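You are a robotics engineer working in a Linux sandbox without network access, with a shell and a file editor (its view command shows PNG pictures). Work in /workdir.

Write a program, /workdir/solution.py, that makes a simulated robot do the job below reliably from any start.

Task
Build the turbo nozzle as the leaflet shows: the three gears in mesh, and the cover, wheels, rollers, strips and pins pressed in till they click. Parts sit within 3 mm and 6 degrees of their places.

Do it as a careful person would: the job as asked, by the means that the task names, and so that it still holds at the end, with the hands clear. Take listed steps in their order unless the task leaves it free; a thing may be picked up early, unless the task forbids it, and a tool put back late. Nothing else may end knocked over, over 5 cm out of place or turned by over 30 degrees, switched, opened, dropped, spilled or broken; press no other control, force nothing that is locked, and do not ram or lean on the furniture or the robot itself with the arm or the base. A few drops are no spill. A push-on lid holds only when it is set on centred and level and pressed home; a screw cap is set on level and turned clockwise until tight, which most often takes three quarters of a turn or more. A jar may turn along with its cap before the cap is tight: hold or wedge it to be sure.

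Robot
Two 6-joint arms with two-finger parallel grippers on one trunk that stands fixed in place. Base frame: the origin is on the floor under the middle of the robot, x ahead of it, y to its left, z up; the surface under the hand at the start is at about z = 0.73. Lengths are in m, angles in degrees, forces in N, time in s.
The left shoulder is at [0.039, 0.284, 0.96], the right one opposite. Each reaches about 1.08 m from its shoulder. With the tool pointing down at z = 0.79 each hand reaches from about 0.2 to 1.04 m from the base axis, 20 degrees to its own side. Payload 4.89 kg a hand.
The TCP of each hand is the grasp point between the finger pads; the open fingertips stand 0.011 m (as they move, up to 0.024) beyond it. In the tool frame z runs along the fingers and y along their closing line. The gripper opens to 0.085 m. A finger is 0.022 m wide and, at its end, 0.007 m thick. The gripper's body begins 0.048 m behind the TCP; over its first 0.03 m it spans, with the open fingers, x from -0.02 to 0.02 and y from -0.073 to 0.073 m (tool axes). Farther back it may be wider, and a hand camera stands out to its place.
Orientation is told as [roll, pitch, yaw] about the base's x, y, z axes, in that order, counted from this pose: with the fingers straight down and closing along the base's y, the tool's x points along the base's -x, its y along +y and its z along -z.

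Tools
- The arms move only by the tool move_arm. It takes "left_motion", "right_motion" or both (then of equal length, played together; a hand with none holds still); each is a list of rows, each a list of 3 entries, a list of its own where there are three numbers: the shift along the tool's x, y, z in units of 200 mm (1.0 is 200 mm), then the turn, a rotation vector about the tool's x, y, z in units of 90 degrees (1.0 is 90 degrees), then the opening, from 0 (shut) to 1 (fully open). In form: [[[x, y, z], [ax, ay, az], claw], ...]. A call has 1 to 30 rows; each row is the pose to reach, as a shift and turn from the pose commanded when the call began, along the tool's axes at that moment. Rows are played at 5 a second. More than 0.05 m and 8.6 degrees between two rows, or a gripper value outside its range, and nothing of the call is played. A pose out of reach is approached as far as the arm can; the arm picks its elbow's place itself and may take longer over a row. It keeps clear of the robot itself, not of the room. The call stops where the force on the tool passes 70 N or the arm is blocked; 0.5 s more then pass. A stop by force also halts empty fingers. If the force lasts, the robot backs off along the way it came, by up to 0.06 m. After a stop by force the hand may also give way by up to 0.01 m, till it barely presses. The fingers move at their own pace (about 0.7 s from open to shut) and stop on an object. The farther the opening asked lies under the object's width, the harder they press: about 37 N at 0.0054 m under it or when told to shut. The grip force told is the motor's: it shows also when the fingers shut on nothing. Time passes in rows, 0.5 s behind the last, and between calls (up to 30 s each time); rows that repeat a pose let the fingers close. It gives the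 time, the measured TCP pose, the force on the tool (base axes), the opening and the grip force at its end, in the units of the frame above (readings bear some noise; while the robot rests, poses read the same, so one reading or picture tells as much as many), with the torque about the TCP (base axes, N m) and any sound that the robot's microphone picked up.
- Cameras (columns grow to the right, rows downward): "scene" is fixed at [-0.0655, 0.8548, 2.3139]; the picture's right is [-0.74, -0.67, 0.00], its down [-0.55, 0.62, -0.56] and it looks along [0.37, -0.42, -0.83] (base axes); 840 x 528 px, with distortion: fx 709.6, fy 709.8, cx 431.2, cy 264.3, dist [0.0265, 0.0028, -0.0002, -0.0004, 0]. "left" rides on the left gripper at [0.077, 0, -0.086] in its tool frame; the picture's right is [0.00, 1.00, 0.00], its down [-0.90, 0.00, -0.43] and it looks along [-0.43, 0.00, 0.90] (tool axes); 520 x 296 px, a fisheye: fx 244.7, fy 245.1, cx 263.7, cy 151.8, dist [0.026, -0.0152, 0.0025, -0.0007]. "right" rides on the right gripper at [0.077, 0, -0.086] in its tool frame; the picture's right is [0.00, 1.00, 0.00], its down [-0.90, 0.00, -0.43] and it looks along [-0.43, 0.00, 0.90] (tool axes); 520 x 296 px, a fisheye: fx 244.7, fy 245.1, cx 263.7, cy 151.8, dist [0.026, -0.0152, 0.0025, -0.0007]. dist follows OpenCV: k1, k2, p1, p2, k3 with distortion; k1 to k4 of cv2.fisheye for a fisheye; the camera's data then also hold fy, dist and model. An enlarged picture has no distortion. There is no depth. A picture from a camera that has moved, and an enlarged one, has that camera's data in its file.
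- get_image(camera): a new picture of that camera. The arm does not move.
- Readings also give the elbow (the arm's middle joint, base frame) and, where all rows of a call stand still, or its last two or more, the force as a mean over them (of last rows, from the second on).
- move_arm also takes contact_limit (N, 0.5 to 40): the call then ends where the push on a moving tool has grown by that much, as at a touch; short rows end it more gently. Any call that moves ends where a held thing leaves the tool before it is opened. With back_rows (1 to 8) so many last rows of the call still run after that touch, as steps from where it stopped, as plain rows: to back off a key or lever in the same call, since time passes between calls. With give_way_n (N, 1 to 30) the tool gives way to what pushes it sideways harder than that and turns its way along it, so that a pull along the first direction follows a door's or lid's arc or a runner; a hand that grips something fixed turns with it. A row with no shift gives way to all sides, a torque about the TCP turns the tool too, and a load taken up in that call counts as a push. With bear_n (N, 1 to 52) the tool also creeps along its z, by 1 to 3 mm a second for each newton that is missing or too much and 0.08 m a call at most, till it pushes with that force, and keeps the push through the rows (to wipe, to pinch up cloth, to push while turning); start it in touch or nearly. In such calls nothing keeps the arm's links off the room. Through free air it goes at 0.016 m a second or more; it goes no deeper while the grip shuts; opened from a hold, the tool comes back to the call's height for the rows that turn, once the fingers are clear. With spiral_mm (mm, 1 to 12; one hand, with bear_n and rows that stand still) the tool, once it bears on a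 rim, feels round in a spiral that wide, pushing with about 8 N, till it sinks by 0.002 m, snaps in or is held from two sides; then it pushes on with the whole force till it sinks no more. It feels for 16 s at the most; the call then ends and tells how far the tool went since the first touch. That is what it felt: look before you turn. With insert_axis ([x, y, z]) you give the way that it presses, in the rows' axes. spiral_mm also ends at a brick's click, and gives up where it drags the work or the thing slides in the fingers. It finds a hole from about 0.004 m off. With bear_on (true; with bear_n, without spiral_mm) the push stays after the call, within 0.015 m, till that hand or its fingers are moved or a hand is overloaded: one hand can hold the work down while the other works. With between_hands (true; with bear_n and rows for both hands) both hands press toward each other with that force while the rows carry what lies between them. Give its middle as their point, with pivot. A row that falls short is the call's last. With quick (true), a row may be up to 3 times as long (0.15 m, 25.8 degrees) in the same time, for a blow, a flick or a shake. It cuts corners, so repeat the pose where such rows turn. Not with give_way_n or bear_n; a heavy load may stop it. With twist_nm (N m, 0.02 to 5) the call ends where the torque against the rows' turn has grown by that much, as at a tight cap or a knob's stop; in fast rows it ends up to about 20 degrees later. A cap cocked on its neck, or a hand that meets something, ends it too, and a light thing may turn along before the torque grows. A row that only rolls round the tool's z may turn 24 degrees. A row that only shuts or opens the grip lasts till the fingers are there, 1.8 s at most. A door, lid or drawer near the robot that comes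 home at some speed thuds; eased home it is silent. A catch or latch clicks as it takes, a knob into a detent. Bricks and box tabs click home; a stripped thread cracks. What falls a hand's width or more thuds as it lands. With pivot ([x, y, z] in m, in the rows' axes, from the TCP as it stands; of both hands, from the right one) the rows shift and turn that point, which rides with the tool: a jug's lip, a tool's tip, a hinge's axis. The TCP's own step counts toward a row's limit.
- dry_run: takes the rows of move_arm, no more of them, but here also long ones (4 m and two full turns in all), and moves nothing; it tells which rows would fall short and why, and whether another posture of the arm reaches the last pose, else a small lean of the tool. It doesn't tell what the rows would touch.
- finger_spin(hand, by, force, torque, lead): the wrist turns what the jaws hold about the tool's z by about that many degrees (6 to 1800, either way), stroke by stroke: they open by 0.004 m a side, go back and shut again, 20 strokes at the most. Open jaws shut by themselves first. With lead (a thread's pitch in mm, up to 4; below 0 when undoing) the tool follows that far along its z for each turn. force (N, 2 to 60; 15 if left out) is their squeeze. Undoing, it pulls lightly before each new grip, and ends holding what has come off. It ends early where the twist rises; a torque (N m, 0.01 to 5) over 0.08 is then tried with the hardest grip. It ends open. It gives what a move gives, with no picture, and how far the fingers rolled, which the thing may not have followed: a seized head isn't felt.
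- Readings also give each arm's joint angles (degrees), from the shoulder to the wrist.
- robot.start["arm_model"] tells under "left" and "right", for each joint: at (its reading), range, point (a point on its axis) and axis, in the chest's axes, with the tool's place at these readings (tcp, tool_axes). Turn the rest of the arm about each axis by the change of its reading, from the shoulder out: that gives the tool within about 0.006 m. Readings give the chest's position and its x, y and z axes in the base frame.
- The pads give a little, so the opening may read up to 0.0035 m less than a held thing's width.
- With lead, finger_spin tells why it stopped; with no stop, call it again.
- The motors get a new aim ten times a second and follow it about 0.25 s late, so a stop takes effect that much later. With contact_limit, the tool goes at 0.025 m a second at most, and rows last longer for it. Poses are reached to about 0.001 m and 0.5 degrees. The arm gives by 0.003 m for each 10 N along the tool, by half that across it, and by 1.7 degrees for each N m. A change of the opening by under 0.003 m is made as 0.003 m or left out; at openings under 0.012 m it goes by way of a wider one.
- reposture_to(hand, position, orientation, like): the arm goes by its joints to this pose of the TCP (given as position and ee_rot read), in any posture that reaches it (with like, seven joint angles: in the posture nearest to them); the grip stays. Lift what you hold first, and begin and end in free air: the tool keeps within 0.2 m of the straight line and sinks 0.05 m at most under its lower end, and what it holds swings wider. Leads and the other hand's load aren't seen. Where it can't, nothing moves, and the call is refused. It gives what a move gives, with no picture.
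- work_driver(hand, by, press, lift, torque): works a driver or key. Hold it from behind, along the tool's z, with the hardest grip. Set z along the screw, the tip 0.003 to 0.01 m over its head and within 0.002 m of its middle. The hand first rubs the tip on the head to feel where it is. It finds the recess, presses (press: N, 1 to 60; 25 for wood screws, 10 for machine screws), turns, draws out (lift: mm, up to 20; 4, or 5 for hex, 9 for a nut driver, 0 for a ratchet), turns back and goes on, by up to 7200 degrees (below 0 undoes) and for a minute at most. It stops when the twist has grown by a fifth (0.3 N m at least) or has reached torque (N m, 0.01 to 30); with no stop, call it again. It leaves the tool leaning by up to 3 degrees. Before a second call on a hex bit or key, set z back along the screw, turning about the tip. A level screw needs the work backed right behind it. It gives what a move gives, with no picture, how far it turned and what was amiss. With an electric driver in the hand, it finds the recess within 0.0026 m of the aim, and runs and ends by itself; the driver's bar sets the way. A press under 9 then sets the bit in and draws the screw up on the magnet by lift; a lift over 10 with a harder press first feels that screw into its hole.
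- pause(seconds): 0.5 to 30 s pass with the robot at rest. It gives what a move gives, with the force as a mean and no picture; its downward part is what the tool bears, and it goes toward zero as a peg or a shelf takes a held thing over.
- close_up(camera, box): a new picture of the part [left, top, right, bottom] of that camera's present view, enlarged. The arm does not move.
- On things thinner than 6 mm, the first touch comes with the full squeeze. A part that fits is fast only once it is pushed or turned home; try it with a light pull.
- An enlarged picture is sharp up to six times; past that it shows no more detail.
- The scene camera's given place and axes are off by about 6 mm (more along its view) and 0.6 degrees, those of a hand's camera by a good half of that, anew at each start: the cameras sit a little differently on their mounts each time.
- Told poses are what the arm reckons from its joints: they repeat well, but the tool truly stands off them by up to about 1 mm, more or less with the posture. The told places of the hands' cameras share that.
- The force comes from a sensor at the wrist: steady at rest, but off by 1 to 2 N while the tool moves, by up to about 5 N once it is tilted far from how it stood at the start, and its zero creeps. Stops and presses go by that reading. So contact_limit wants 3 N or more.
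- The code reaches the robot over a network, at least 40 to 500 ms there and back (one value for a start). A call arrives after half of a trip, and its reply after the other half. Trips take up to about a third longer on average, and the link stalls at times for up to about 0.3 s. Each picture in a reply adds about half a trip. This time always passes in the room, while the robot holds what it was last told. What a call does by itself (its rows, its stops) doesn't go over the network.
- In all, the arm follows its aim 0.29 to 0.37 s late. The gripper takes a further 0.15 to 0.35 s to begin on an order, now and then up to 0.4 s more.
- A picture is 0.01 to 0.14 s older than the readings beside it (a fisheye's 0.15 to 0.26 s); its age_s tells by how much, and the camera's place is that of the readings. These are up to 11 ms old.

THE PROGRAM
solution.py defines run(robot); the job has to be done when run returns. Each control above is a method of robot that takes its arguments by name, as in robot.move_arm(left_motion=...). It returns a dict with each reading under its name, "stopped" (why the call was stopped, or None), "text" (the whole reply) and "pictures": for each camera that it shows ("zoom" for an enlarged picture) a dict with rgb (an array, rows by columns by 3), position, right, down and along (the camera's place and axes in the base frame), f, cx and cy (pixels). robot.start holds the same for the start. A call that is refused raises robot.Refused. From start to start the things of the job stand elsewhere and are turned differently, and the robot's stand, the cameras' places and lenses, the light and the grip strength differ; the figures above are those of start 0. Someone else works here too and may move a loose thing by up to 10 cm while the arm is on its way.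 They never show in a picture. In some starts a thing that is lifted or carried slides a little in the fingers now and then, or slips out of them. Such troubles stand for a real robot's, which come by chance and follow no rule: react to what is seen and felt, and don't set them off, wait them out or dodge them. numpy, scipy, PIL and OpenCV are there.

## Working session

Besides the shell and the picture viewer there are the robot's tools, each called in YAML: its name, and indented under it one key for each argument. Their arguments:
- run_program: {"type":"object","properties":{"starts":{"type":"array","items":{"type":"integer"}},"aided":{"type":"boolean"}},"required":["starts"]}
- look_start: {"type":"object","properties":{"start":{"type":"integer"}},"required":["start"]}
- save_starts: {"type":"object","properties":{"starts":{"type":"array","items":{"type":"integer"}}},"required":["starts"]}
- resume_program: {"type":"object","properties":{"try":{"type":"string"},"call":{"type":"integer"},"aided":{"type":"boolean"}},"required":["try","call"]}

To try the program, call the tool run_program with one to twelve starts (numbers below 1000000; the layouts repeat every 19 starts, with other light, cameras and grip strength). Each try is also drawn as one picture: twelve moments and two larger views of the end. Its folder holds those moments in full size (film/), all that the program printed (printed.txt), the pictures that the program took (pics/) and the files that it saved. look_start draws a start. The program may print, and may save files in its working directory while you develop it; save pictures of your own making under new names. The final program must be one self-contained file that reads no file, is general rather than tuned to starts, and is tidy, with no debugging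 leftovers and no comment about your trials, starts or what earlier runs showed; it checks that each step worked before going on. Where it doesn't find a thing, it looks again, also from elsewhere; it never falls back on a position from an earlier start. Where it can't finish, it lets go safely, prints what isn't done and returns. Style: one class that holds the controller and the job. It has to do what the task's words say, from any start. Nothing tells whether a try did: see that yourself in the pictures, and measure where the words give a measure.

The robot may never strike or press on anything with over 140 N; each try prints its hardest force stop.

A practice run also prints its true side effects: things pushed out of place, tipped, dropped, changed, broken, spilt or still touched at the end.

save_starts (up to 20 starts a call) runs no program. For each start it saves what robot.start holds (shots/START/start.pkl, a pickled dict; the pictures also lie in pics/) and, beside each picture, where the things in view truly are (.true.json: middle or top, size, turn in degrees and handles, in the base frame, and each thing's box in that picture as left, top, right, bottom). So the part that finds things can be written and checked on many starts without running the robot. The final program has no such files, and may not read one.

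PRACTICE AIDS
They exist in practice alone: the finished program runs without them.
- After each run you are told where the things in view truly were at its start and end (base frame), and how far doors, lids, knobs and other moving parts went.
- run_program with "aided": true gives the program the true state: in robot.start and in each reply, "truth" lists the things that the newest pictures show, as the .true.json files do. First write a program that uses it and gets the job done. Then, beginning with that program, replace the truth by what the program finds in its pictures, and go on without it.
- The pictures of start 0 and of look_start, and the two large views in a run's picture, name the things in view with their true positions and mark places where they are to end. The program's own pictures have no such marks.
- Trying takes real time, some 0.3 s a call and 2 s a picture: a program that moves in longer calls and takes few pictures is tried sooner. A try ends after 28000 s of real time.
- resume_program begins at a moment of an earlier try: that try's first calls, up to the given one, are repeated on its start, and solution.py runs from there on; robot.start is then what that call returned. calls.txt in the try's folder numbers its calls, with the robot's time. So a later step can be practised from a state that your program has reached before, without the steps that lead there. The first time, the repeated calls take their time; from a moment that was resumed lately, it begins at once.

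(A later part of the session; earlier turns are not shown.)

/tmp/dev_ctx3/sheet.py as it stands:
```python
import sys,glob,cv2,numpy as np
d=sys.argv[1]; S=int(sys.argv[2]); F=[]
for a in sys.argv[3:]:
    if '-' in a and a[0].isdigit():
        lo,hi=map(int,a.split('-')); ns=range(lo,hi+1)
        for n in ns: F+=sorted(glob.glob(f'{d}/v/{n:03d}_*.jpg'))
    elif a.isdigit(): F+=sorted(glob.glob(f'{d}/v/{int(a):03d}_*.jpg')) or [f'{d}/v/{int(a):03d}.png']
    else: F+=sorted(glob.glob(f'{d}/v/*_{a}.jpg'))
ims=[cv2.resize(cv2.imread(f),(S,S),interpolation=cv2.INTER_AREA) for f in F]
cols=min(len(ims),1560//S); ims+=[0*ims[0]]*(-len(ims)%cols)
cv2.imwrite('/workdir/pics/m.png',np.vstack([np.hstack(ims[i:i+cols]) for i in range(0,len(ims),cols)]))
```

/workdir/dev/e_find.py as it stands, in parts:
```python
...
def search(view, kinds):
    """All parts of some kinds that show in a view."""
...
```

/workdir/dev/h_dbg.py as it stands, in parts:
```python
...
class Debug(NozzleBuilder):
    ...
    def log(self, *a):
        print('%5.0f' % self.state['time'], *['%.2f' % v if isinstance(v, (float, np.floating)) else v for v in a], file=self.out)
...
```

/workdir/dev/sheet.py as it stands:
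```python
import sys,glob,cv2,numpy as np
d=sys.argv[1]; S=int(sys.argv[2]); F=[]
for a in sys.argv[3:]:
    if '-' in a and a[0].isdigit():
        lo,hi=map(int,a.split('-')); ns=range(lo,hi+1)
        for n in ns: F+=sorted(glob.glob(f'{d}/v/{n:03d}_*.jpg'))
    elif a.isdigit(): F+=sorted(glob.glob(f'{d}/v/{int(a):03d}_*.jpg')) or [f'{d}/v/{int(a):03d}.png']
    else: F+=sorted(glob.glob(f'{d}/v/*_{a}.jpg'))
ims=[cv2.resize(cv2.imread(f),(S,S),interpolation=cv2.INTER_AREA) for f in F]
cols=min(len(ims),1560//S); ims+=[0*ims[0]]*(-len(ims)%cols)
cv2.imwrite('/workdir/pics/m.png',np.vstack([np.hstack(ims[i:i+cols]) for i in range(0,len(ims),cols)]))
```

run_program:
  starts: [20,21,22,23,24,25]

```text
start 20: the program ran to its end; ended at 387 s after 152 calls; force stops 0; side effects: none; picture: runs/015_start20/film.png
truly, at the start (base frame, m): white bearing block middle [0.523, 0.379, 0.759], turned 116.0 degrees; white bearing block middle [0.556, 0.316, 0.759], turned -7.0 degrees; brush roll middle [0.77, 0.26, 0.761], turned -90.0 degrees; idler gear middle [0.719, 0.335, 0.755], turned -19.0 degrees; yellow turbine middle [0.69, 0.198, 0.764], turned -90.0 degrees; nozzle sole middle [0.77, -0.245, 0.755], turned -90.0 degrees; large rear wheel middle [0.778, -0.019, 0.753], turned -83.0 degrees; small blue roller middle [0.661, -0.208, 0.751], turned 60.0 degrees; bristle strip middle [0.528, -0.246, 0.748], turned -166.0 degrees; red lock pin middle [0.704, -0.405, 0.751], turned 29.0 degrees; large rear wheel middle [0.708, -0.309, 0.753], turned -83.0 degrees; small blue roller middle [0.601, -0.179, 0.751], turned 107.0 degrees; bristle strip middle [0.597, -0.434, 0.742], turned -41.0 degrees; red lock pin middle [0.632, -0.328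, 0.751], turned -137.0 degrees; clear turbine cover middle [0.502, 0.22, 0.754], turned 29.0 degrees; nozzle housing middle [0.639, -0.01, 0.763], turned -90.0 degrees
truly, at the end (base frame, m): white bearing block middle [0.523, 0.379, 0.759], turned 116.0 degrees; white bearing block middle [0.556, 0.316, 0.759], turned -7.0 degrees; brush roll middle [0.77, 0.26, 0.761], turned -90.0 degrees; idler gear middle [0.719, 0.335, 0.755], turned -19.0 degrees; yellow turbine middle [0.69, 0.198, 0.764], turned -90.0 degrees; nozzle sole middle [0.591, -0.009, 0.782], turned 90.0 degrees; large rear wheel middle [0.778, -0.019, 0.753], turned 167.0 degrees; small blue roller middle [0.661, -0.208, 0.751], turned 60.0 degrees; bristle strip middle [0.627, 0.082, 0.771], turned 90.0 degrees; red lock pin middle [0.59, 0.112, 0.768], turned 97.0 degrees; large rear wheel middle [0.708, -0.309, 0.753], turned 167.0 degrees; small blue roller middle [0.601, -0.179, 0.751], turned 107.0 degrees; bristle strip middle [0.597, -0.435, 0.742], turned -40.0 degrees; red lock pin middle [0.632, -0.329, 0.751], turned -138.0 degrees; clear turbine cover middle [0.646, -0.01, 0.777], turned -90.0 degrees
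The turbo nozzle is built.

start 21: the program ran to its end; ended at 370 s after 158 calls; force stops 0; side effects: none; picture: runs/015_start21/film.png
truly, at the start (base frame, m): white bearing block middle [0.578, 0.285, 0.759], turned -73.0 degrees; white bearing block middle [0.592, 0.358, 0.747], turned -37.0 degrees; brush roll middle [0.72, 0.21, 0.761], turned -90.0 degrees; idler gear middle [0.633, 0.305, 0.755], turned -25.0 degrees; yellow turbine middle [0.598, 0.13, 0.762], turned 163.0 degrees; nozzle sole middle [0.72, -0.295, 0.755], turned -90.0 degrees; large rear wheel middle [0.609, -0.266, 0.753], turned 179.0 degrees; small blue roller middle [0.733, -0.099, 0.751], turned 97.0 degrees; bristle strip middle [0.46, -0.231, 0.747], turned 148.0 degrees; red lock pin middle [0.703, -0.464, 0.751], turned 16.0 degrees; large rear wheel middle [0.534, -0.301, 0.753], turned 179.0 degrees; small blue roller middle [0.442, -0.303, 0.739], turned 76.0 degrees; bristle strip middle [0.427, -0.46, 0.736], turned -103.0 degrees; red lock pin middle [0.808, -0.384, 0.739], turned -90.0 degrees; clear turbine cover middle [0.502, 0.151, 0.758], turned -113.0 degrees; nozzle housing middle [0.589, -0.06, 0.763], turned -90.0 degrees
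truly, at the end (base frame, m): white bearing block middle [0.578, 0.285, 0.759], turned -73.0 degrees; white bearing block middle [0.592, 0.358, 0.747], turned -37.0 degrees; brush roll middle [0.72, 0.21, 0.761], turned -90.0 degrees; idler gear middle [0.632, 0.305, 0.755], turned -25.0 degrees; yellow turbine middle [0.598, 0.13, 0.762], turned 163.0 degrees; nozzle sole middle [0.539, -0.061, 0.773], turned -90.0 degrees; large rear wheel middle [0.609, -0.266, 0.753], turned 169.0 degrees; small blue roller middle [0.733, -0.099, 0.751], turned 97.0 degrees; bristle strip middle [0.575, 0.031, 0.771], turned 90.0 degrees; red lock pin middle [0.539, 0.061, 0.767], turned 102.0 degrees; large rear wheel middle [0.534, -0.301, 0.753], turned 169.0 degrees; small blue roller middle [0.442, -0.303, 0.739], turned 76.0 degrees; bristle strip middle [0.427, -0.46, 0.736], turned -103.0 degrees; red lock pin middle [0.808, -0.384, 0.739], turned -90.0 degrees; clear turbine cover middle [0.594, -0.061, 0.777], turned -90.0 degrees
The turbo nozzle is built.

start 22: the program ran to its end; ended at 896 s after 343 calls; force stops 0; side effects: none; picture: runs/015_start22/film.png
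truly, at the start (base frame, m): white bearing block middle [0.451, 0.127, 0.747], turned 92.0 degrees; white bearing block middle [0.441, 0.195, 0.736], turned 7.0 degrees; brush roll middle [0.72, 0.21, 0.761], turned -90.0 degrees; idler gear middle [0.616, 0.28, 0.755], turned -84.0 degrees; yellow turbine middle [0.64, 0.147, 0.764], turned -90.0 degrees; nozzle sole middle [0.711, -0.37, 0.755], turned -85.0 degrees; large rear wheel middle [0.749, -0.123, 0.753], turned -142.0 degrees; small blue roller middle [0.594, -0.232, 0.751], turned -91.0 degrees; bristle strip middle [0.471, -0.278, 0.748], turned -124.0 degrees; red lock pin middle [0.531, -0.265, 0.751], turned -129.0 degrees; large rear wheel middle [0.595, -0.375, 0.753], turned -142.0 degrees; small blue roller middle [0.608, -0.29, 0.751], turned 106.0 degrees; bristle strip middle [0.479, -0.456, 0.748], turned -12.0 degrees; red lock pin middle [0.599, -0.481, 0.739], turned -71.0 degrees; clear turbine cover middle [0.482, 0.268, 0.758], turned -118.0 degrees; nozzle housing middle [0.589, -0.06, 0.763], turned -90.0 degrees
truly, at the end (base frame, m): white bearing block middle [0.451, 0.127, 0.747], turned 92.0 degrees; white bearing block middle [0.441, 0.195, 0.736], turned 7.0 degrees; brush roll middle [0.72, 0.21, 0.761], turned -90.0 degrees; idler gear middle [0.616, 0.28, 0.755], turned -84.0 degrees; yellow turbine middle [0.64, 0.147, 0.764], turned -90.0 degrees; nozzle sole middle [0.527, 0.022, 0.773], turned 91.0 degrees; large rear wheel middle [0.749, -0.123, 0.753], turned 168.0 degrees; small blue roller middle [0.594, -0.232, 0.751], turned -90.0 degrees; bristle strip middle [0.47, -0.279, 0.748], turned -124.0 degrees; red lock pin middle [0.401, -0.169, 0.739],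 turned -128.0 degrees; large rear wheel middle [0.595, -0.375, 0.753], turned 168.0 degrees; small blue roller middle [0.608, -0.291, 0.751], turned 106.0 degrees; bristle strip middle [0.584, 0.03, 0.767], turned -90.0 degrees; red lock pin middle [0.687, -0.399, 0.758], turned -120.0 degrees; clear turbine cover middle [0.595, -0.061, 0.777], turned -90.0 degrees
Not built in: lock pin.

start 23: the program ran to its end; ended at 402 s after 161 calls; force stops 0; side effects: none; picture: runs/015_start23/film.png
truly, at the start (base frame, m): white bearing block middle [0.562, 0.176, 0.759], turned -151.0 degrees; white bearing block middle [0.583, 0.407, 0.747], turned -25.0 degrees; brush roll middle [0.766, 0.28, 0.757], turned -179.0 degrees; idler gear middle [0.407, 0.028, 0.739], turned 17.0 degrees; yellow turbine middle [0.64, 0.198, 0.764], turned -90.0 degrees; nozzle sole middle [0.72, -0.245, 0.755], turned -90.0 degrees; large rear wheel middle [0.614, -0.188, 0.753], turned -5.0 degrees; small blue roller middle [0.729, 0.089, 0.751], turned -10.0 degrees; bristle strip middle [0.521, -0.219, 0.748], turned -78.0 degrees; red lock pin middle [0.61, -0.274, 0.751], turned 144.0 degrees; large rear wheel middle [0.59, -0.399, 0.753], turned -5.0 degrees; small blue roller middle [0.663, -0.301, 0.751], turned -175.0 degrees; bristle strip middle [0.396, -0.348, 0.736], turned -7.0 degrees; red lock pin middle [0.46, -0.217, 0.743], turned -162.0 degrees; clear turbine cover middle [0.547, 0.262, 0.758], turned 47.0 degrees; nozzle housing middle [0.589, -0.01, 0.763], turned -90.0 degrees
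truly, at the end (base frame, m): white bearing block middle [0.562, 0.176, 0.759], turned -151.0 degrees; white bearing block middle [0.583, 0.407, 0.747], turned -25.0 degrees; brush roll middle [0.767, 0.28, 0.757], turned -179.0 degrees; idler gear middle [0.407, 0.028, 0.739], turned 17.0 degrees; yellow turbine middle [0.64, 0.198, 0.764], turned -90.0 degrees; nozzle sole middle [0.541, -0.009, 0.773], turned -90.0 degrees; large rear wheel middle [0.614, -0.188, 0.753], turned 167.0 degrees; small blue roller middle [0.729, 0.089, 0.751], turned -10.0 degrees; bristle strip middle [0.576, 0.083, 0.771], turned -90.0 degrees; red lock pin middle [0.54, 0.113, 0.767], turned 109.0 degrees; large rear wheel middle [0.59, -0.399, 0.753], turned 167.0 degrees; small blue roller middle [0.663, -0.301, 0.751], turned -175.0 degrees; bristle strip middle [0.396, -0.348, 0.736], turned -7.0 degrees; red lock pin middle [0.46, -0.217, 0.743], turned -157.0 degrees; clear turbine cover middle [0.595, -0.009, 0.777], turned -90.0 degrees
The turbo nozzle is built.

start 24: the program ran to its end; ended at 851 s after 358 calls; force stops 0; side effects: none; picture: runs/015_start24/film.png
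truly, at the start (base frame, m): white bearing block middle [0.577, 0.411, 0.759], turned -2.0 degrees; white bearing block middle [0.616, 0.401, 0.759], turned 140.0 degrees; brush roll middle [0.82, 0.31, 0.761], turned -90.0 degrees; idler gear middle [0.556, 0.106, 0.743], turned -151.0 degrees; yellow turbine middle [0.74, 0.248, 0.764], turned -90.0 degrees; nozzle sole middle [0.82, -0.195, 0.755], turned -90.0 degrees; large rear wheel middle [0.74, -0.16, 0.763], turned -90.0 degrees; small blue roller middle [0.685, -0.16, 0.751], turned 14.0 degrees; bristle strip middle [0.603, -0.175, 0.759], turned -90.0 degrees; red lock pin middle [0.714, -0.207, 0.751], turned -18.0 degrees; large rear wheel middle [0.703, -0.307, 0.753], turned -160.0 degrees; small blue roller middle [0.67, -0.23, 0.754], turned -90.0 degrees; bristle strip middle [0.566, -0.304, 0.748], turned -57.0 degrees; red lock pin middle [0.541, -0.152, 0.746], turned -176.0 degrees; clear turbine cover middle [0.533, 0.263, 0.754], turned -57.0 degrees; nozzle housing middle [0.689, 0.04, 0.763], turned -90.0 degrees
truly, at the end (base frame, m): white bearing block middle [0.577, 0.411, 0.759], turned -2.0 degrees; white bearing block middle [0.616, 0.401, 0.759], turned 140.0 degrees; brush roll middle [0.82, 0.31, 0.761], turned -90.0 degrees; idler gear middle [0.556, 0.105, 0.743], turned -151.0 degrees; yellow turbine middle [0.74, 0.247, 0.764], turned -90.0 degrees; nozzle sole middle [0.638, 0.077, 0.783], turned 101.0 degrees; large rear wheel middle [0.74, -0.16, 0.763], turned -90.0 degrees; small blue roller middle [0.685, -0.16, 0.751], turned 14.0 degrees; bristle strip middle [0.677, 0.132, 0.771], turned -90.0 degrees; red lock pin middle [0.814, -0.279, 0.751], turned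 0.0 degrees; large rear wheel middle [0.703, -0.307, 0.753], turned 172.0 degrees; small blue roller middle [0.67, -0.23, 0.754], turned -90.0 degrees; bristle strip middle [0.566, -0.304, 0.748], turned -57.0 degrees; red lock pin middle [0.541, -0.152, 0.746], turned -176.0 degrees; clear turbine cover middle [0.696, 0.04, 0.777], turned -90.0 degrees
Not built in: lock pin.

start 25: the program ran to its end; ended at 307 s after 143 calls; force stops 0; side effects: none; picture: runs/015_start25/film.png
truly, at the start (base frame, m): white bearing block middle [0.588, 0.306, 0.759], turned 100.0 degrees; white bearing block middle [0.687, 0.239, 0.759], turned -45.0 degrees; brush roll middle [0.82, 0.21, 0.761], turned -90.0 degrees; idler gear middle [0.787, 0.452, 0.743], turned 1.0 degrees; yellow turbine middle [0.71, 0.135, 0.762], turned 84.0 degrees; nozzle sole middle [0.82, -0.295, 0.755], turned -90.0 degrees; large rear wheel middle [0.829, -0.122, 0.753], turned -90.0 degrees; small blue roller middle [0.67, -0.26, 0.754], turned -90.0 degrees; bristle strip middle [0.706, -0.332, 0.748], turned 103.0 degrees; red lock pin middle [0.77, -0.394, 0.751], turned 77.0 degrees; large rear wheel middle [0.717, -0.48, 0.741], turned -34.0 degrees; small blue roller middle [0.767, -0.442, 0.751], turned -90.0 degrees; bristle strip middle [0.628, -0.457, 0.748], turned 116.0 degrees; red lock pin middle [0.641, -0.321, 0.751], turned 132.0 degrees; clear turbine cover middle [0.58, 0.157, 0.756], turned 24.0 degrees; nozzle housing middle [0.689, -0.06, 0.763], turned -90.0 degrees
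truly, at the end (base frame, m): white bearing block middle [0.588, 0.306, 0.759], turned 100.0 degrees; white bearing block middle [0.687, 0.239, 0.759], turned -45.0 degrees; brush roll middle [0.82, 0.21, 0.761], turned -90.0 degrees; idler gear middle [0.787, 0.452, 0.743], turned 1.0 degrees; yellow turbine middle [0.703, 0.136, 0.762], turned 84.0 degrees; nozzle sole middle [0.64, -0.062, 0.773], turned -90.0 degrees; large rear wheel middle [0.829, -0.122, 0.753], turned 169.0 degrees; small blue roller middle [0.67, -0.26, 0.754], turned -90.0 degrees; bristle strip middle [0.706, -0.332, 0.748], turned 103.0 degrees; red lock pin middle [0.77, -0.392, 0.751], turned 83.0 degrees; large rear wheel middle [0.717, -0.48, 0.741], turned -34.0 degrees; small blue roller middle [0.765, -0.442, 0.751], turned -90.0 degrees; bristle strip middle [0.676, 0.031, 0.771], turned 90.0 degrees; red lock pin middle [0.639, 0.061, 0.767], turned 141.0 degrees; clear turbine cover middle [0.695, -0.061, 0.777], turned -90.0 degrees
The turbo nozzle is built.
```

```bash
cd /workdir; cat > dev/lg.py <<'E'
import sys,re
# lg.py run from_step to_step [exclude regex]
run,a,b=sys.argv[1],int(sys.argv[2]),int(sys.argv[3]); ex=sys.argv[4] if len(sys.argv)>4 else 'stopped: stopped in row {|before grip|beside'
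k=-1
for l in open(f'/workdir/runs/{run}/log.txt'):
    m=re.search(r'=== step (\d+)',l)
    if m: k=int(m.group(1))
    if a<=k<=b and not re.search(ex,l):
        l=re.sub(r'-?\d+\.\d\d+',lambda m:('%.1f'%float(m.group())) if abs(float(m.group()))>=1 else m.group().replace('0.','.',1),l)
        print(re.sub(r'\s+',' ',l).replace('[ ','[').replace(' ]',']').strip()[:210])
E
python3 dev/lg.py 015_start20 0 9
```

```text
108 === step 0 cover call 44 real 178 cpu 27
116 inspect cover -> cover [-89.8 229.9 10.1] [-.01 -.16 .99] 1.3 .83 .88 -1.4 pic 22
116 plan left final c0.4 w52 -9/ 1> 0/ 0 open 64 59 to [54.6 0. 32.9] tip [0. 0. 10.9] pic 22
130 gripped 52 51.9 37.1 [-.38 -.28 1.9] [.62 .22 .74 -.18 -.09 -.07]
140 in hand [1.1 .93 .02 .25 .68 .03] .69 142 pic 24
140 housing here [.08 1.1 -0.2 -.06 0. -.07] .68 1053
147 touch [.41 -.72 2.3 .23 -.07 .19] [0.2 0. 1.4]
149 push 8 [.61 -.62 .98 .13 .23 .19] [-.46 .76 5.9]
151 push 14 [.81 -.62 .28 -.07 .23 .19] [-2.1 1.9 12.2]
154 heard: snap
154 push 20 [1.5 -.02 -1.0 -.17 .43 .19] [-2.4 1.9 18.1]
156 eased [.51 .08 -.22 -.07 .33 .39] [2.1 .85 4.5]
159 seated [-.28 -.56 -.48 .33 -.19 0.5] .76 143 clicked pic 25
159 === step 1 bristle strip call 65 real 320 cpu 30
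171 inspect bristle strip -> bristle strip [-61.2 -242.0 4.7] [-1. 0. 0.] 1.2 .73 .91 -.10 pic 27
171 plan right VIA c8.3 w70 -37/ 0> 52/ 0 open 82 77 to [-170. -280. -3.] tip [2.0 0. 1.5] pic 27
187 gripped 70.0 69.9 38.0 [.36 .76 .33] [-.11 .28 -0.1 -0. .08 -.28]
199 in hand [-.02 .06 .22 -.38 0.1 -.16] .65 194 pic 29
203 touch [-0.6 .15 -.19 .28 .19 -.28] [0.2 0.9 1.6]
214 inspect bristle strip -> bristle strip [-170.9 -279.4 -3.9] [-.01 -0. 1.] .98 .62 .73 -.93 pic 31
214 plan right final c0.5 w12 1/ 1> 0/ 0 open 24 19 to [36. 92. 21.] tip [0. 0. 4.5] pic 31
229 gripped 11.6 11.9 37.8 [.12 .24 .03] [-.54 .01 -.14 -0. -.03 -.12]
242 in hand [-.61 .02 -0.2 1.1 -.66 .04] .70 169 pic 33
242 housing here [-1.2 1.1 -.47 -.01 0.1 .09] .67 1008
248 touch [-.31 -.04 2.7 .26 .01 -0.2] [-0.3 0.1 1.6]
251 push 8 [-.01 .15 1.7 .66 -.09 -0.2] [-.58 .02 5.9]
253 push 14 [.29 .25 1.3 .66 -.09 -0.2] [-1.4 -.44 12.5]
255 heard: snap
255 push 20 [-.01 -.25 -.03 .66 -.09 -0.1] [-3.9 -2.8 17.9]
257 eased [-.21 -.55 .37 .66 -.19 -0.1] [.29 1.1 3.6]
260 seated [.63 -.07 -2.5 -.11 -.62 -.02] .75 163 clicked pic 34
260 === step 2 sole call 103 real 556 cpu 35
269 inspect sole -> sole [178.2 -235.0 12.3] [0. -0. 1.] 1.1 .83 .57 .39 pic 36
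269 plan right final c0.9 w13 0/ 0> 0/ 0 open 25 20 to [0. 0. 29.3] tip [-21.5 0. 6.2] pic 36
286 gripped 13 12.8 38.0 [.49 .36 .82] [.13 -.22 .08 -.33 -.35 -.25]
299 in hand [-.34 .56 .19 .14 -.33 .13] .83 394 pic 38
299 housing here [-1.1 1.0 -.65 .01 .06 .19] .63 948
305 touch [-.63 -0. 8.3 0. -.65 .26] [-0.8 0.4 0.6]
307 leaned [-.83 -0.3 6.0 -0.1 -.85 .26] [-5.0 .88 5.1]
311 in hand [.12 -.09 -1.3 1.3 1.3 -0.1] .83 397 pic 39
311 housing here [-.98 .84 -.64 0. .06 .15] .65 964
317 touch [.08 0.1 11.4 -.42 .07 .22] [0. 0.1 -0.3]
321 stopped: stopped in row 5 (right hand): it sank and bears again, or is held from two sides; the commanded pose is now the measured one {'bear_n': 8.2, 'insert_axis': [.01570731731182068, -.03315108811644838
321 leaned [-3.1 -.39 1.6 .18 -1.7 .38] [-2. -.34 5.5] stopped in row 5 (right hand): it sank and bears again, or is held from two sides; the commanded pose is now the measured one
326 seated [-2.4 .75 -2.7 .28 -2.8 .25] .64 505 pic 40
326 === step 3 lock pin call 129 real 705 cpu 40
334 inspect lock pin -> lock pin [108.6 -388.9 7.6] [-0. 0. 1.] 1.2 .81 .81 -.28 pic 42
334 plan right final c8.4 w18 -45/ 0> 45/ 0 open 30 22 to [0. 122. 29.9] tip [0. -.51 .24] pic 42
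350 gripped 17.6 18.0 38.3 [.01 .66 .24] [-.88 -.04 -.12 .11 -0.1 -.22]
363 in hand [-2.4 -0.2 -.12 .44 1.7 .41] .77 98 pic 44
363 housing here [-1.3 .58 -1.0 -.04 .02 -.01] .54 501
369 touch [-.22 -.21 8.2 -.25 .03 -.07] [0.4 0.1 -2.8]
371 push 8 [-.32 .29 5.5 -.71 -.17 -.01] [-1.2 -.41 5.8]
373 push 14 [-.22 .39 4.8 -.89 -0.3 .06] [-2.2 -1.6 12.0]
375 heard: snap
375 push 20 [.28 1.3 1.2 -.94 -.46 0.1] [-1.5 -1.1 15.3]
377 eased [.38 1.2 1.7 -.37 -0.3 0.1] [1.2 1.4 4.4]
380 seated [.01 .61 1.7 -1.3 -1.6 0.] .80 107 clicked pic 45
380 === step 4 None call 151 real 847 cpu 42
```

```bash
cd /workdir; for s in 21 23 25; do echo "## $s"; python3 dev/lg.py 015_start$s 0 9 'stopped: stopped in row {|before grip|beside|inspect|gripped|eased|push 8|push 14|heard' | cut -c1-130; done
```

```text
## 21
97 === step 0 cover call 44 real 165 cpu 28
105 plan left final c0.5 w52 0/ 0> 0/ 0 open 64 59 to [54.6 0. 32.9] tip [0. 0. 10.9] pic 22
126 in hand [.41 -1.3 -.08 -0.3 .53 .18] .77 142 pic 24
126 housing here [-1.6 .51 -.22 .24 .06 -.04] .71 1095
132 touch [.49 -.13 6.1 -.15 .07 .17] [0. -0.7 1.5]
138 push 20 [.99 -.63 .42 -.15 -.23 .17] [-2.9 .76 17.7]
140 push 26 [.49 -.33 -.28 -.15 -.43 .17] [-6.1 2.8 24.4]
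144 seated [.65 -.17 -.12 -.09 .02 .01] .85 143 clicked pic 25
144 === step 1 bristle strip call 66 real 295 cpu 31
155 plan right VIA c8.2 w70 38/14>-45/ 0 open 82 77 to [-190. -120. -3.] tip [2.9 0. -1.4] pic 27
182 in hand [-0. -.04 -.29 -.67 -2.5 -.32] .82 187 pic 29
185 touch [-.07 -0.2 .22 -.06 -.16 -.04] [0.3 0.7 1.3]
195 plan right final c0.3 w12 -1/ 1> 0/ 0 open 24 19 to [36. 92. 21.] tip [0. 0. 4.5] pic 31
215 in hand [1.3 0.8 .09 -.03 14.3 -.69] .64 221 pic 33
215 housing here [-.34 -1. .37 .05 -.01 -0.1] .64 1044
221 touch [.45 -.34 7. .12 .02 -.34] [0. 0.3 0.8]
223 leaned [.55 -.14 6.7 -.18 -.07 -.47] [-1.7 -.02 7.6]
226 in hand [.28 .11 -.16 -1.0 .21 .23] .63 194 pic 34
226 housing here [-.64 -1.1 .16 .04 -.01 -.06] .64 1056
231 touch [-.12 .07 7.0 -.18 -.27 0.1] [-0.4 0.1 -0.2]
249 leaned [-2.4 -1.9 2.4 -1.4 -1.5 .89] [-.31 1.6 7.3] chest axes: [[1.0, 0.0, -.0001], [0.0, 1.0, 0.0], [.0001, 0.0, 1.0]]
256 push 20 [-2.4 -1.0 -.49 -1.3 -1.2 .76] [9.6 1.1 16.9]
258 push 26 [-2.4 -.63 -2.1 -.88 -1.4 .71] [9.8 1.4 22.7]
264 short [-4.8 -1.3 -1.4 -0. .78 -.01]
264 seated [-1.3 -.32 -.83 1.1 -.98 .22] .61 169 clicked pic 35
264 === step 2 sole call 112 real 629 cpu 36
272 plan right final c0.4 w13 -0/ 0> 0/ 0 open 25 20 to [0. 0. 29.3] tip [-21.5 0. -6.3] pic 37
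294 in hand [.95 .28 2.4 1.6 .87 -.27] .75 478 pic 39
294 housing here [-2.4 -3.2 .26 0. .02 .15] .54 1022
300 touch [.18 -.34 2.8 .15 -.02 -.07] [-0.2 0.1 -1.4]
302 leaned [.58 -.24 2.3 .15 .08 -.07] [-1.7 -1. 6.2]
306 in hand [-.47 -0.1 1.4 .24 .07 .03] .83 477 pic 40
306 housing here [-2.2 -2.9 .27 -.02 .03 0.1] .54 980
312 touch [.15 .12 1.2 .11 .43 -.03] [-0.2 -0.1 -2.8]
315 seated [.11 .15 .79 -.07 .29 -.05] .89 492 pic 41
315 === step 3 lock pin call 135 real 759 cpu 40
323 plan right final c7.4 w18 -44/ 0> 45/ 0 open 30 25 to [0. 122. 29.9] tip [0. .19 -.94] pic 43
348 in hand [-.31 .64 .06 .43 -.44 .43] .75 97 pic 45
348 housing here [-2.5 -2.7 -.13 -0. -.03 .09] .41 410
353 touch [.11 -.16 9.5 .12 -.04 -.13] [0.3 0.3 -3.2]
359 push 20 [.41 .34 .77 -.48 -.18 .02] [-.45 -.78 14.8]
364 seated [-.03 .18 1.1 .32 -.36 -0.] .73 118 clicked pic 46
364 === step 4 None call 157 real 909 cpu 43
## 23
109 === step 0 cover call 44 real 185 cpu 33
118 plan left final c0.3 w52 0/ 0> 0/ 0 open 64 59 to [54.6 0. 32.9] tip [0. 0. 10.9] pic 22
141 in hand [-.16 -1.0 .62 -.64 -0.6 -.22] .66 135 pic 24
141 housing here [-2.3 .19 .09 -.05 .04 -.05] .66 1015
147 touch [.19 -.23 6.6 -.04 .34 -.01] [0.1 -0.3 0.9]
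153 push 20 [.39 .47 4.5 .05 -.36 -.11] [-2.9 4.5 18.7]
155 push 26 [.49 .27 4.4 .25 -.36 -.12] [-4.4 5.1 25.1]
157 push 32 [.69 .17 4.5 .25 -.36 -.02] [-4.2 3.9 30.6]
159 push 38 [.99 -.83 -4.2 .25 -.56 .08] [-4.6 2.8 31.4]
164 seated [.02 -.38 -.28 .35 -.26 -.08] .73 143 clicked pic 25
164 === step 1 bristle strip call 68 real 329 cpu 36
176 plan right VIA c9.3 w70 -38/ 1> 52/ 0 open 82 77 to [-140. -130. -3.] tip [4.0 0. 3.1] pic 27
202 in hand [-1.7 0.1 -.38 .06 -.49 .15] .64 198 pic 29
207 touch [-.21 .23 -1.2 .13 0.4 -.46] [0.5 0.3 1.7]
217 plan right final c0.2 w12 -1/ 1> 0/ 0 open 24 19 to [36. 92. 21.] tip [0. 0. 4.5] pic 31
238 in hand [0.1 .68 -.44 -.91 -.81 .12] .72 218 pic 33
238 housing here [-.79 -0.7 -.13 .01 .03 -.08] .69 1010
244 touch [.21 .31 3.2 0.2 -.12 -.15] [0.5 0.7 2.9]
250 push 20 [.51 .41 1.9 0.3 -.32 -.15] [-1.4 -1.2 18.4]
252 push 26 [.21 .41 .83 0.1 -.22 -.15] [-4.7 -3.9 24.4]
258 seated [-.25 -.04 1.1 .47 1.3 -.12] .72 238 clicked pic 34
258 === step 2 sole call 106 real 545 cpu 42
266 plan right final c0.4 w13 -0/ 0> 0/ 0 open 25 20 to [0. 0. 29.3] tip [-21.5 0. -6.3] pic 36
291 in hand [-.27 .06 -.54 1.1 0. -.54] .85 423 pic 38
291 housing here [-0.9 -.21 -.22 0. .05 -.17] .62 1120
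298 touch [.24 0.2 .81 .01 -.16 .02] [0.8 0.6 -0.2]
300 seated [.72 -.07 .83 -.04 .07 .01] .88 439 pic 39
300 === step 3 lock pin call 123 real 618 cpu 46
309 plan right VIA c5.1 w18 17/ 7> 15/ 0 open 23 25 to [170. -343. 7.8] tip [0. -2.8 -4.0] pic 41
336 in hand [-.38 1.3 .25 .02 -.24 -.07] .84 127 pic 43
340 touch [.17 -.15 -0.2 .32 -0.1 0.5] [-0.1 0.3 0.7]
351 plan right final c7.4 w18 -52/ 0> 38/ 0 open 30 25 to [0. 122. 29.9] tip [0. -.71 -.03] pic 45
379 in hand [-.36 .25 .09 0.2 -2.4 .17] .80 89 pic 47
379 housing here [-.37 -.16 .03 0. .03 -.12] .62 370
384 touch [.55 -.33 8.3 -.17 0.3 -.37] [0.7 0.2 -2.4]
390 push 20 [.45 .37 .43 -.76 .07 -.38] [-0.4 -2.4 15.7]
395 seated [-.11 .06 .78 .69 .53 -0.] .81 107 clicked pic 48
395 === step 4 None call 160 real 856 cpu 52
## 25
86 === step 0 cover call 44 real 156 cpu 28
93 plan left final c0.6 w52 -10/ 7> 0/ 0 open 64 59 to [54.6 0. 32.9] tip [0. 0. 10.9] pic 22
112 in hand [1.7 -.75 -.08 -.37 -.28 .02] .85 135 pic 24
112 housing here [-.45 .79 -.29 .13 .05 .27] .71 1017
117 touch [.08 .46 1.0 -.04 -.03 -.07] [0.1 0.1 1.4]
122 push 20 [.78 -.24 .33 -.14 -.23 -.07] [-1.5 .79 18.3]
124 push 26 [.68 .06 -.17 -.14 -.23 -.07] [-3.4 2.1 24.3]
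128 seated [-.01 -.31 -.53 .41 -.17 -0.] .81 143 clicked pic 25
128 === step 1 bristle strip call 66 real 278 cpu 31
138 plan right VIA c9.1 w70 53/ 0>-38/ 0 open 82 77 to [-140. -370. -3.] tip [5.9 0. 2.8] pic 27
163 in hand [.92 .25 -.97 -.49 5.2 -.39] .73 193 pic 29
166 touch [.27 .06 .63 .09 -.04 -0.3] [1.1 1.2 0.8]
175 plan right final c0.3 w12 -1/ 1> 0/ 0 open 24 19 to [36. 92. 21.] tip [0. 0. 4.5] pic 31
194 in hand [-0.7 1.7 -.16 -.32 .09 -.15] .67 213 pic 33
194 housing here [-1.4 .85 -.17 .04 .05 -.09] .62 1017
199 touch [.41 .24 1.7 .18 -.18 -.12] [-0.5 -0.6 1.3]
204 push 20 [.31 -.16 -.41 .48 -.38 -.12] [-4.2 -2.7 18.7]
208 seated [-.17 -.15 0.9 .99 1.5 -.07] .62 208 clicked pic 34
208 === step 2 sole call 103 real 473 cpu 36
216 plan right final c0.5 w13 1/ 1> 0/ 0 open 25 20 to [0. 0. 29.3] tip [-21.5 0. -6.3] pic 36
236 in hand [.46 1.1 -.35 1. -.02 0.2] .82 418 pic 38
236 housing here [-1.8 1.4 -.56 .07 .04 -.13] .59 1038
242 touch [.19 -.23 .89 -.07 .37 .13] [0.7 -0.9 1.6]
244 seated [-.08 -.28 1.3 .02 .16 .14] .87 437 pic 39
244 === step 3 lock pin call 120 real 551 cpu 40
251 plan right final c8.2 w18 -45/ 0> 45/ 0 open 30 25 to [0. 122. 29.9] tip [0. .19 -.94] pic 41
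272 in hand [-3.3 2.0 -.21 1.0 3.2 .93] .68 87 pic 43
272 housing here [-1.7 1.3 -1.2 -.04 .04 -0.2] .57 508
275 touch [.16 .21 12.5 -.29 .05 .19] [0.9 0.2 -0.6]
293 leaned [-1.1 -1.5 1.4 -2.3 -.33 1.2] [1.5 1.6 7.2] chest axes: [[1.0, 0.0, .0002], [0.0, 1.0, .0001], [-.0002, -.0001, 1.0]]
302 seated [-.67 -1.3 2.1 -.58 .34 0.] .76 108 clicked pic 44
302 === step 4 None call 142 real 773 cpu 43
```

```bash
cd /workdir; python3 dev/lg.py 015_start22 0 3 'stopped: stopped in row {|before grip|beside|eased|push 8|push 14' | cut -c1-150 | head -90
```

```text
99 === step 0 cover call 44 real 177 cpu 31
109 inspect cover -> cover [-59.2 327.8 14.7] [.02 0. 1.] 1.2 .77 .86 -1.0 pic 22
109 plan left final c0.6 w52 1/ 1> 0/ 0 open 64 59 to [54.6 0. 32.9] tip [0. 0. 10.9] pic 22
124 gripped 52 51.9 31.5 [-0.6 .24 1.8] [-.05 -.06 .47 -.02 -.14 .03]
132 in hand [0.3 -.16 -.46 .56 .34 .31] .80 141 pic 24
132 housing here [-.91 0.6 .52 -.04 .11 -.07] .73 1006
137 touch [-0. -.41 5.9 .44 -.22 .19] [0.5 -0.3 2.]
143 push 20 [0.3 -.91 5.0 .55 -.51 .39] [-4.2 2.6 18.4]
145 heard: snap
145 push 26 [0.8 -.51 -.11 -.06 .08 .19] [-.19 3.4 22.3]
150 seated [-.14 .23 -.03 -0.6 .07 .44] .84 143 clicked pic 25
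150 === step 1 bristle strip call 66 real 306 cpu 33
160 inspect bristle strip -> bristle strip [-59.5 -389.9 4.6] [-1. -0. -.01] 1.1 .68 .88 -.04 pic 27
160 plan right VIA c8.6 w70 -38/ 0> 52/ 0 open 82 77 to [-150. -320. -3.] tip [2.0 0. 1.5] pic 27
176 gripped 70.0 69.9 31.7 [.04 -1.4 0.1] [-.67 -.26 -.39 .05 -.02 -.12]
187 in hand [-5.5 .04 -1.1 -.13 15.0 .13] .55 142 pic 29
191 touch [.58 0.6 -2.9 -.04 .37 -.49] [-0.4 0. 0.9]
200 inspect bristle strip -> bristle strip [-151.0 -318.9 -3.8] [-.01 -0. 1.] .98 .59 .78 -.88 pic 31
200 plan right final c1.1 w12 15/ 0> 15/ 0 open 24 19 to [36. 92. 21.] tip [0. -4.2 3.9] pic 31
214 gripped 11.6 12.0 31.3 [-.39 .95 .14] [.59 -.19 -.78 -.02 -.16 .34]
223 in hand [-.37 -.29 -.36 -.31 .46 -.39] .72 152 pic 33
223 housing here [-2.6 2.3 .37 .07 .02 .26] .71 891
228 touch [0.5 .08 5.0 .18 .05 .22] [0.4 0.4 1.3]
234 push 20 [0.2 -.42 1.8 .18 -.04 .24] [-2.4 -4.8 18.1]
236 push 26 [0.6 .38 1.5 -.02 -.14 .27] [-4.1 -3.5 24.2]
238 push 32 [0.5 1.3 1.3 -.12 -.24 .19] [-4.6 -3.0 30.5]
240 push 38 [0.4 1.5 .19 -.02 -.24 .19] [-6.0 -1.9 35.9]
245 seated [.39 -.63 1.5 0.7 -1.1 .03] .73 161 pic 34
254 fingers touch [-.46 -1.4 2.9 0.2 -0.3 -.01]
260 push 20 [.14 -1.1 1.8 0.3 -0.5 -.01] [-3.3 -5.1 18.7]
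262 push 26 [.54 -.71 2.0 0.5 -0.6 -.01] [-4.4 -4.8 24.4]
264 push 32 [.94 -.41 2.0 0.6 -0.6 -.01] [-5.5 -4.0 30.5]
266 push 38 [1.2 -.11 1.7 0.7 -0.7 -0.] [-6.4 -4.7 36.5]
269 seated [.52 .55 .87 .63 -.06 -1.] .43 180 pic 35
269 === step 2 sole call 118 real 615 cpu 39
277 inspect sole -> sole [170.6 -309.9 12.4] [-.01 -0. 1.] 1.1 .86 .55 .58 pic 37
277 plan right final c0.4 w13 0/ 0> 0/ 0 open 25 20 to [0. 0. 29.3] tip [-21.5 0. 6.2] pic 37
291 gripped 13 12.9 31.9 [.69 .49 .63] [-.37 -.25 0.3 -.11 -.16 .16]
303 in hand [-.93 0.1 -.11 .23 -.58 .01] .88 395 pic 39
303 housing here [-1.2 3.0 .47 .06 -0. .01] .66 836
309 touch [-0.7 -0.4 -2.8 -0.1 .22 -.19] [0.1 0.1 -3.3]
312 seated [.48 -.45 -4.7 -.82 .65 .05] .58 442 pic 40
312 === step 3 lock pin call 136 real 714 cpu 42
320 inspect lock pin -> lock pin [52.2 -423.4 -4.0] [-.08 -.01 1.] 1.1 .73 .84 .12 pic 42
320 plan right final c9.9 w18 -46/ 7> 45/ 0 open 30 25 to [0. 122. 29.9] tip [0. .19 -.94] pic 42
334 gripped 17.6 18.0 31.5 [-.83 -.74 .23] [-.11 .07 .15 .17 -.06 .06]
345 LAY ASIDE [163.4 -352.2 7.8]
354 in hand [4.6 -0.8 .54 -.05 -20.4 -.09] .56 123 pic 44
356 touch [-9.8 -3.7 5.7 6.1 -18.2 -2.2] [-0.9 0.6 0.7]
365 inspect lock pin -> lock pin [154.2 -356.1 8.3] [.05 -0. 1.] 1.2 .83 .78 .46 pic 46
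365 plan right final c7.4 w18 -45/ 0> 45/ 0 open 30 25 to [0. 122. 29.9] tip [0. -.51 -.24] pic 46
378 gripped 17.6 17.7 31.8 [-1.1 -.55 .46] [-.23 .16 .15 -.23 .21 -.25]
388 LAY ASIDE [163.5 -352.5 7.9]
396 in hand [1.3 .55 .53 -.24 26.4 -.09] .62 99 pic 48
399 touch [1.5 1.1 23.3 -2.7 6.9 -.25] [-2.7 1.8 12.1]
409 inspect lock pin -> lock pin [156.8 -356.1 8.3] [.07 .02 1.] 1.1 .69 .78 .33 pic 50
409 plan right final c7.0 w18 -44/ 0> 45/ 0 open 30 25 to [0. 122. 29.9] tip [0. -.51 -.24] pic 50
422 gripped 17.6 17.7 32.1 [-.87 .04 .32] [-.75 -.38 -0.2 -.14 .21 -.23]
432 LAY ASIDE [163.4 -352.2 7.9]
441 in hand [-.03 -.34 .24 -.12 -.36 -.13] .83 99 pic 52
445 touch [.01 -.41 .31 -.23 .01 -.15] [-0.2 -0.1 0.3]
454 inspect lock pin -> lock pin [163.5 -352.3 8.1] [-.12 0. .99] 1.1 .67 .77 .30 pic 54
454 plan right final c7.4 w18 -45/ 0> 45/ 0 open 30 25 to [0. 122. 29.9] tip [0. -.51 -.24] pic 54
467 gripped 17.6 17.7 32.1 [-.68 -.52 .43] [.36 -.05 -.15 .12 .09 .22]
477 LAY ASIDE [163.3 -352.2 7.9]
486 in hand [-.18 -.01 -.09 .11 -.36 .11] .83 98 pic 56
490 touch [.16 -.78 .71 .03 .31 .14] [-0.2 -0.2 0.2]
500 inspect lock pin -> lock pin [163.5 -352.9 8.2] [.26 -.01 .97] 1.2 .80 .78 .42 pic 58
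500 plan right final c7.6 w18 -46/ 0> 45/ 0 open 30 25 to [0. 122. 29.9] tip [0. -.51 -.24] pic 58
512 gripped 17.6 17.7 31.8 [-0.8 -.23 .53] [-.62 0.1 .19 -.17 0.3 .15]
523 LAY ASIDE [163.3 -352.1 7.9]
532 in hand [.02 .33 .82 -.06 .34 -.06] .84 97 pic 60
536 touch [.36 -.19 .07 -.22 .02 .01] [-0.1 -0.3 0.7]
545 inspect lock pin -> lock pin [164.7 -352.2 7.3] [.04 -.01 1.] 1.2 .78 .78 -.59 pic 62
545 plan right final c8.2 w18 -46/ 0> 45/ 0 open 30 25 to [0. 122. 29.9] tip [0. .19 -.94] pic 62
558 gripped 17.6 17.7 31.9 [-.86 -.28 .29] [-.06 -.28 .07 .27 .07 -.07]
568 LAY ASIDE [163.3 -352.1 7.9]
577 in hand [-0.1 -.08 -.34 -.31 -.03 -.31] .83 97 pic 64
581 touch [-.62 -.14 .72 -.24 0.3 .03] [0.1 0.2 0.]
590 inspect lock pin -> lock pin [162.5 -352.4 7.9] [.25 -.01 .97] 1.2 .79 .77 .16 pic 66
590 plan right final c7.6 w18 -45/ 0> 45/ 0 open 30 25 to [0. 122. 29.9] tip [0. -.51 -.24] pic 66
603 gripped 17.6 17.7 31.6 [-.48 .06 .64] [-.93 .17 -0.2 -.43 -.03 .12]
607 stopped: stopped in row 8 (right hand): the held thing left the tool; the commanded pose is now the measured one {} [122.1 -417.7 -8.8 67.5 -43.5 
608 LOST lock pin [122.3 -278.3 98.1] .00
617 inspect lock pin -> lock pin [-3.9 -208.9 9.0] [.08 -.01 1.] 1.2 .77 .78 1.1 pic 69
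617 plan right final c10.7 w18 -46/ 7> 45/ 0 open 30 25 to [0. 122. 29.9] tip [0. -1.2 .47] pic 69
633 gripped 17.6 18.0 31.7 [.55 -.55 -0.2] [.21 -.67 .05 .05 .02 -.01]
643 in hand [-.16 1.1 -.52 .23 -.46 .24] .82 96 pic 71
643 housing here [-2.3 4.0 -.52 -.01 .03 .09] .43 462
646 touch [-.26 -.15 25.9 .52 .22 -0.1] [-0.9 2.5 -0.4]
```

```bash
cd /workdir; grep -n -B1 "LAY ASIDE" runs/015_start22/log.txt | cut -c1-150 | head -6; python3 dev/lg.py 015_start24 2 3 'before grip|beside|eased|push 8|push 14|gripped' | cut -c1-140 | head -32; python3 dev/sheet.py runs/015_start22 390 29 33 34 35 39 40 44 71
```

```text
77-  344       stopped: stopped in row {'contact_limit': 6} [-0.91 -0.09 18.02 -0.    0.21  0.28]
78:  345 LAY ASIDE [ 163.37 -352.25    7.8 ]
--
86-  387       stopped: stopped in row {'contact_limit': 6} [-1.51 -0.39 29.73 -0.2   0.14  0.25]
87:  388 LAY ASIDE [ 163.46 -352.49    7.9 ]
--
189 === step 2 sole call 89 real 435 cpu 41
194 scan [20 0] [] pic 31
202 scan [200 130] [] pic 32
210 scan [200 -130] [] pic 33
219 scan [200 400] [] pic 34
226 scan [200 -400] [] pic 35
232 scan [-70 400] [] pic 36
238 scan [-70 -400] [] pic 37
244 scan [-70 130] [] pic 38
252 scan [-70 -130] [] pic 39
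259 scan [60 260] [] pic 40
266 scan [60 -260] [] pic 41
274 scan [-200 110] [] pic 42
281 scan [-200 -110] [] pic 43
287 scan [-200 380] [] pic 44
292 scan [-200 -380] [] pic 45
298 scan [300 380] [] pic 46
305 scan [300 -380] [('sole', [177.0, -236.0, 12.0], np.float64(1.0))] pic 47
311 inspect sole -> sole [177.2 -235.9 12.2] [.01 -0. 1.] 1.1 .77 .55 .07 pic 49
311 plan right final c0.9 w13 0/ 0> 0/ 0 open 25 20 to [0. 0. 29.3] tip [-21.5 0. 6.2] pic 49
336 in hand [-.19 .83 .39 .05 -.34 .21] .79 392 pic 51
336 housing here [-.56 .23 -.33 .02 .04 0.1] .56 833
340 stopped: stopped in row {'contact_limit': 5} [-.63 -.09 12.3 .24 .03 -.18]
340 touch [-.63 -.09 10.3 .24 .03 -.18] [-0.5 -0.8 -0.9]
342 short [-0.6 -0.6 -5.7 -0.3 -0.2 0.2]
342 leaned [-1.2 -.69 4.6 -.06 -.17 .02] [-4.0 -1.4 4.2]
346 in hand [-5.2 -.24 -2.4 2.3 2.9 -.11] .70 466 pic 52
346 housing here [-.08 .52 -0.2 -0. .06 -.12] .54 802
348 stopped: stopped in row {'contact_limit': 5} [.48 .69 14.2 -.32 -0.5 -.12]
348 touch [.48 .69 31.2 -.32 -0.5 -.12] [-0.1 -1.3 -0.8]
354 stopped: stopped in row 5 (right hand): it sank and bears again, or is held from two sides; the commanded pose is now the measured one {
354 leaned [-.52 -.11 -3.7 -.34 -3.3 -.32] [-1.0 -.76 3.0] stopped in row 5 (right hand): it sank and bears again, or is held from two sides
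```

View /workdir/pics/m.png

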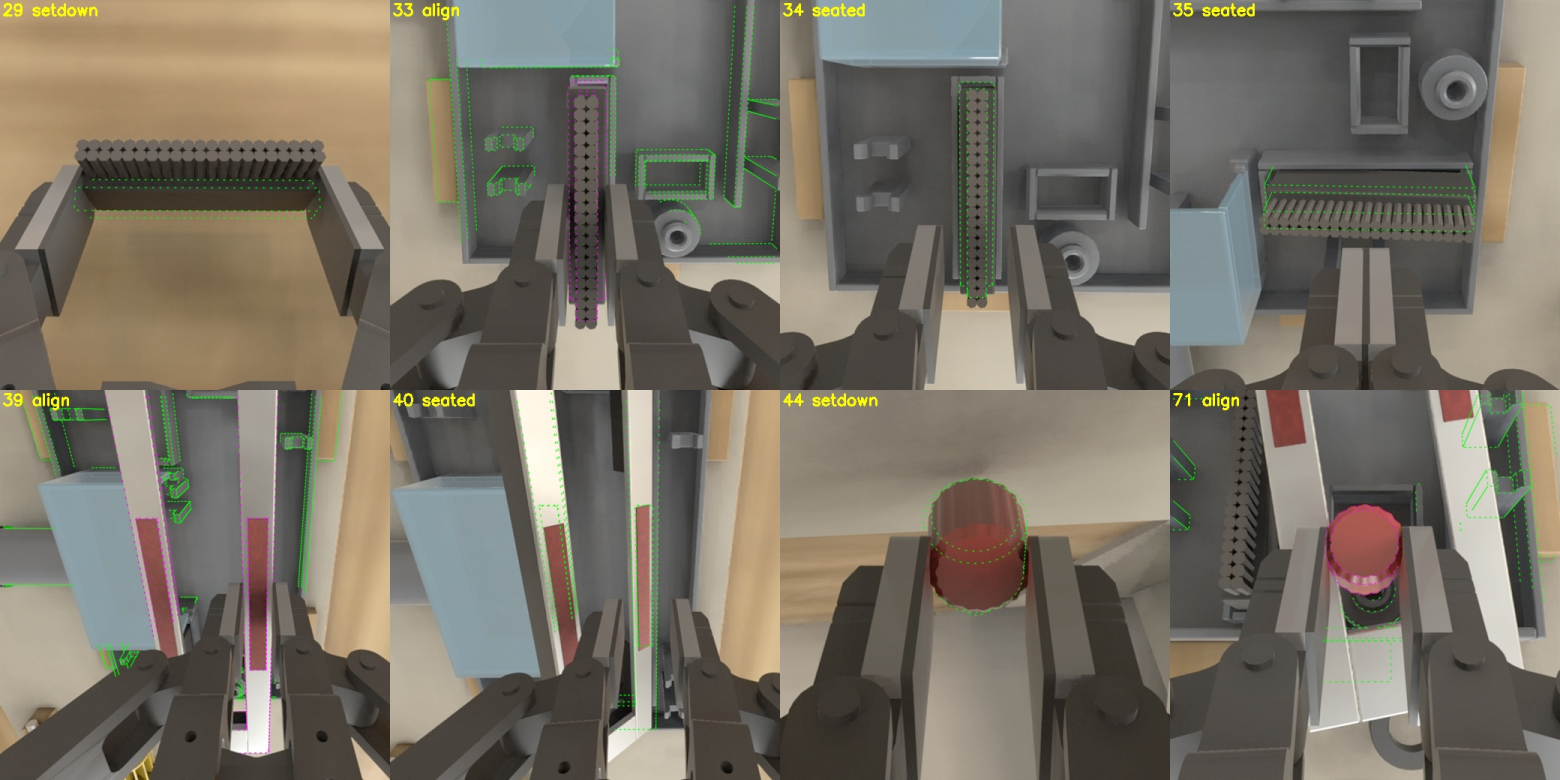

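```bash
cd /workdir; python3 - <<'E'
import cv2,numpy as np
R='runs/015_start22/v/'
def L(n): 
    im=cv2.imread(R+'%03d.png'%n); return (255*(im/255.)**0.6).astype(np.uint8)
cv2.imwrite('pics/m.png',np.vstack([np.hstack([L(33),L(34),L(35)]),np.hstack([L(39),L(40),L(71)])]))
E
ls runs/015_start22/film
```

```text
00_0s.png
01_43s.png
02_67s.png
03_106s.png
04_155s.png
05_197s.png
06_284s.png
07_354s.png
08_486s.png
09_686s.png
10_761s.png
11_896s.png
```

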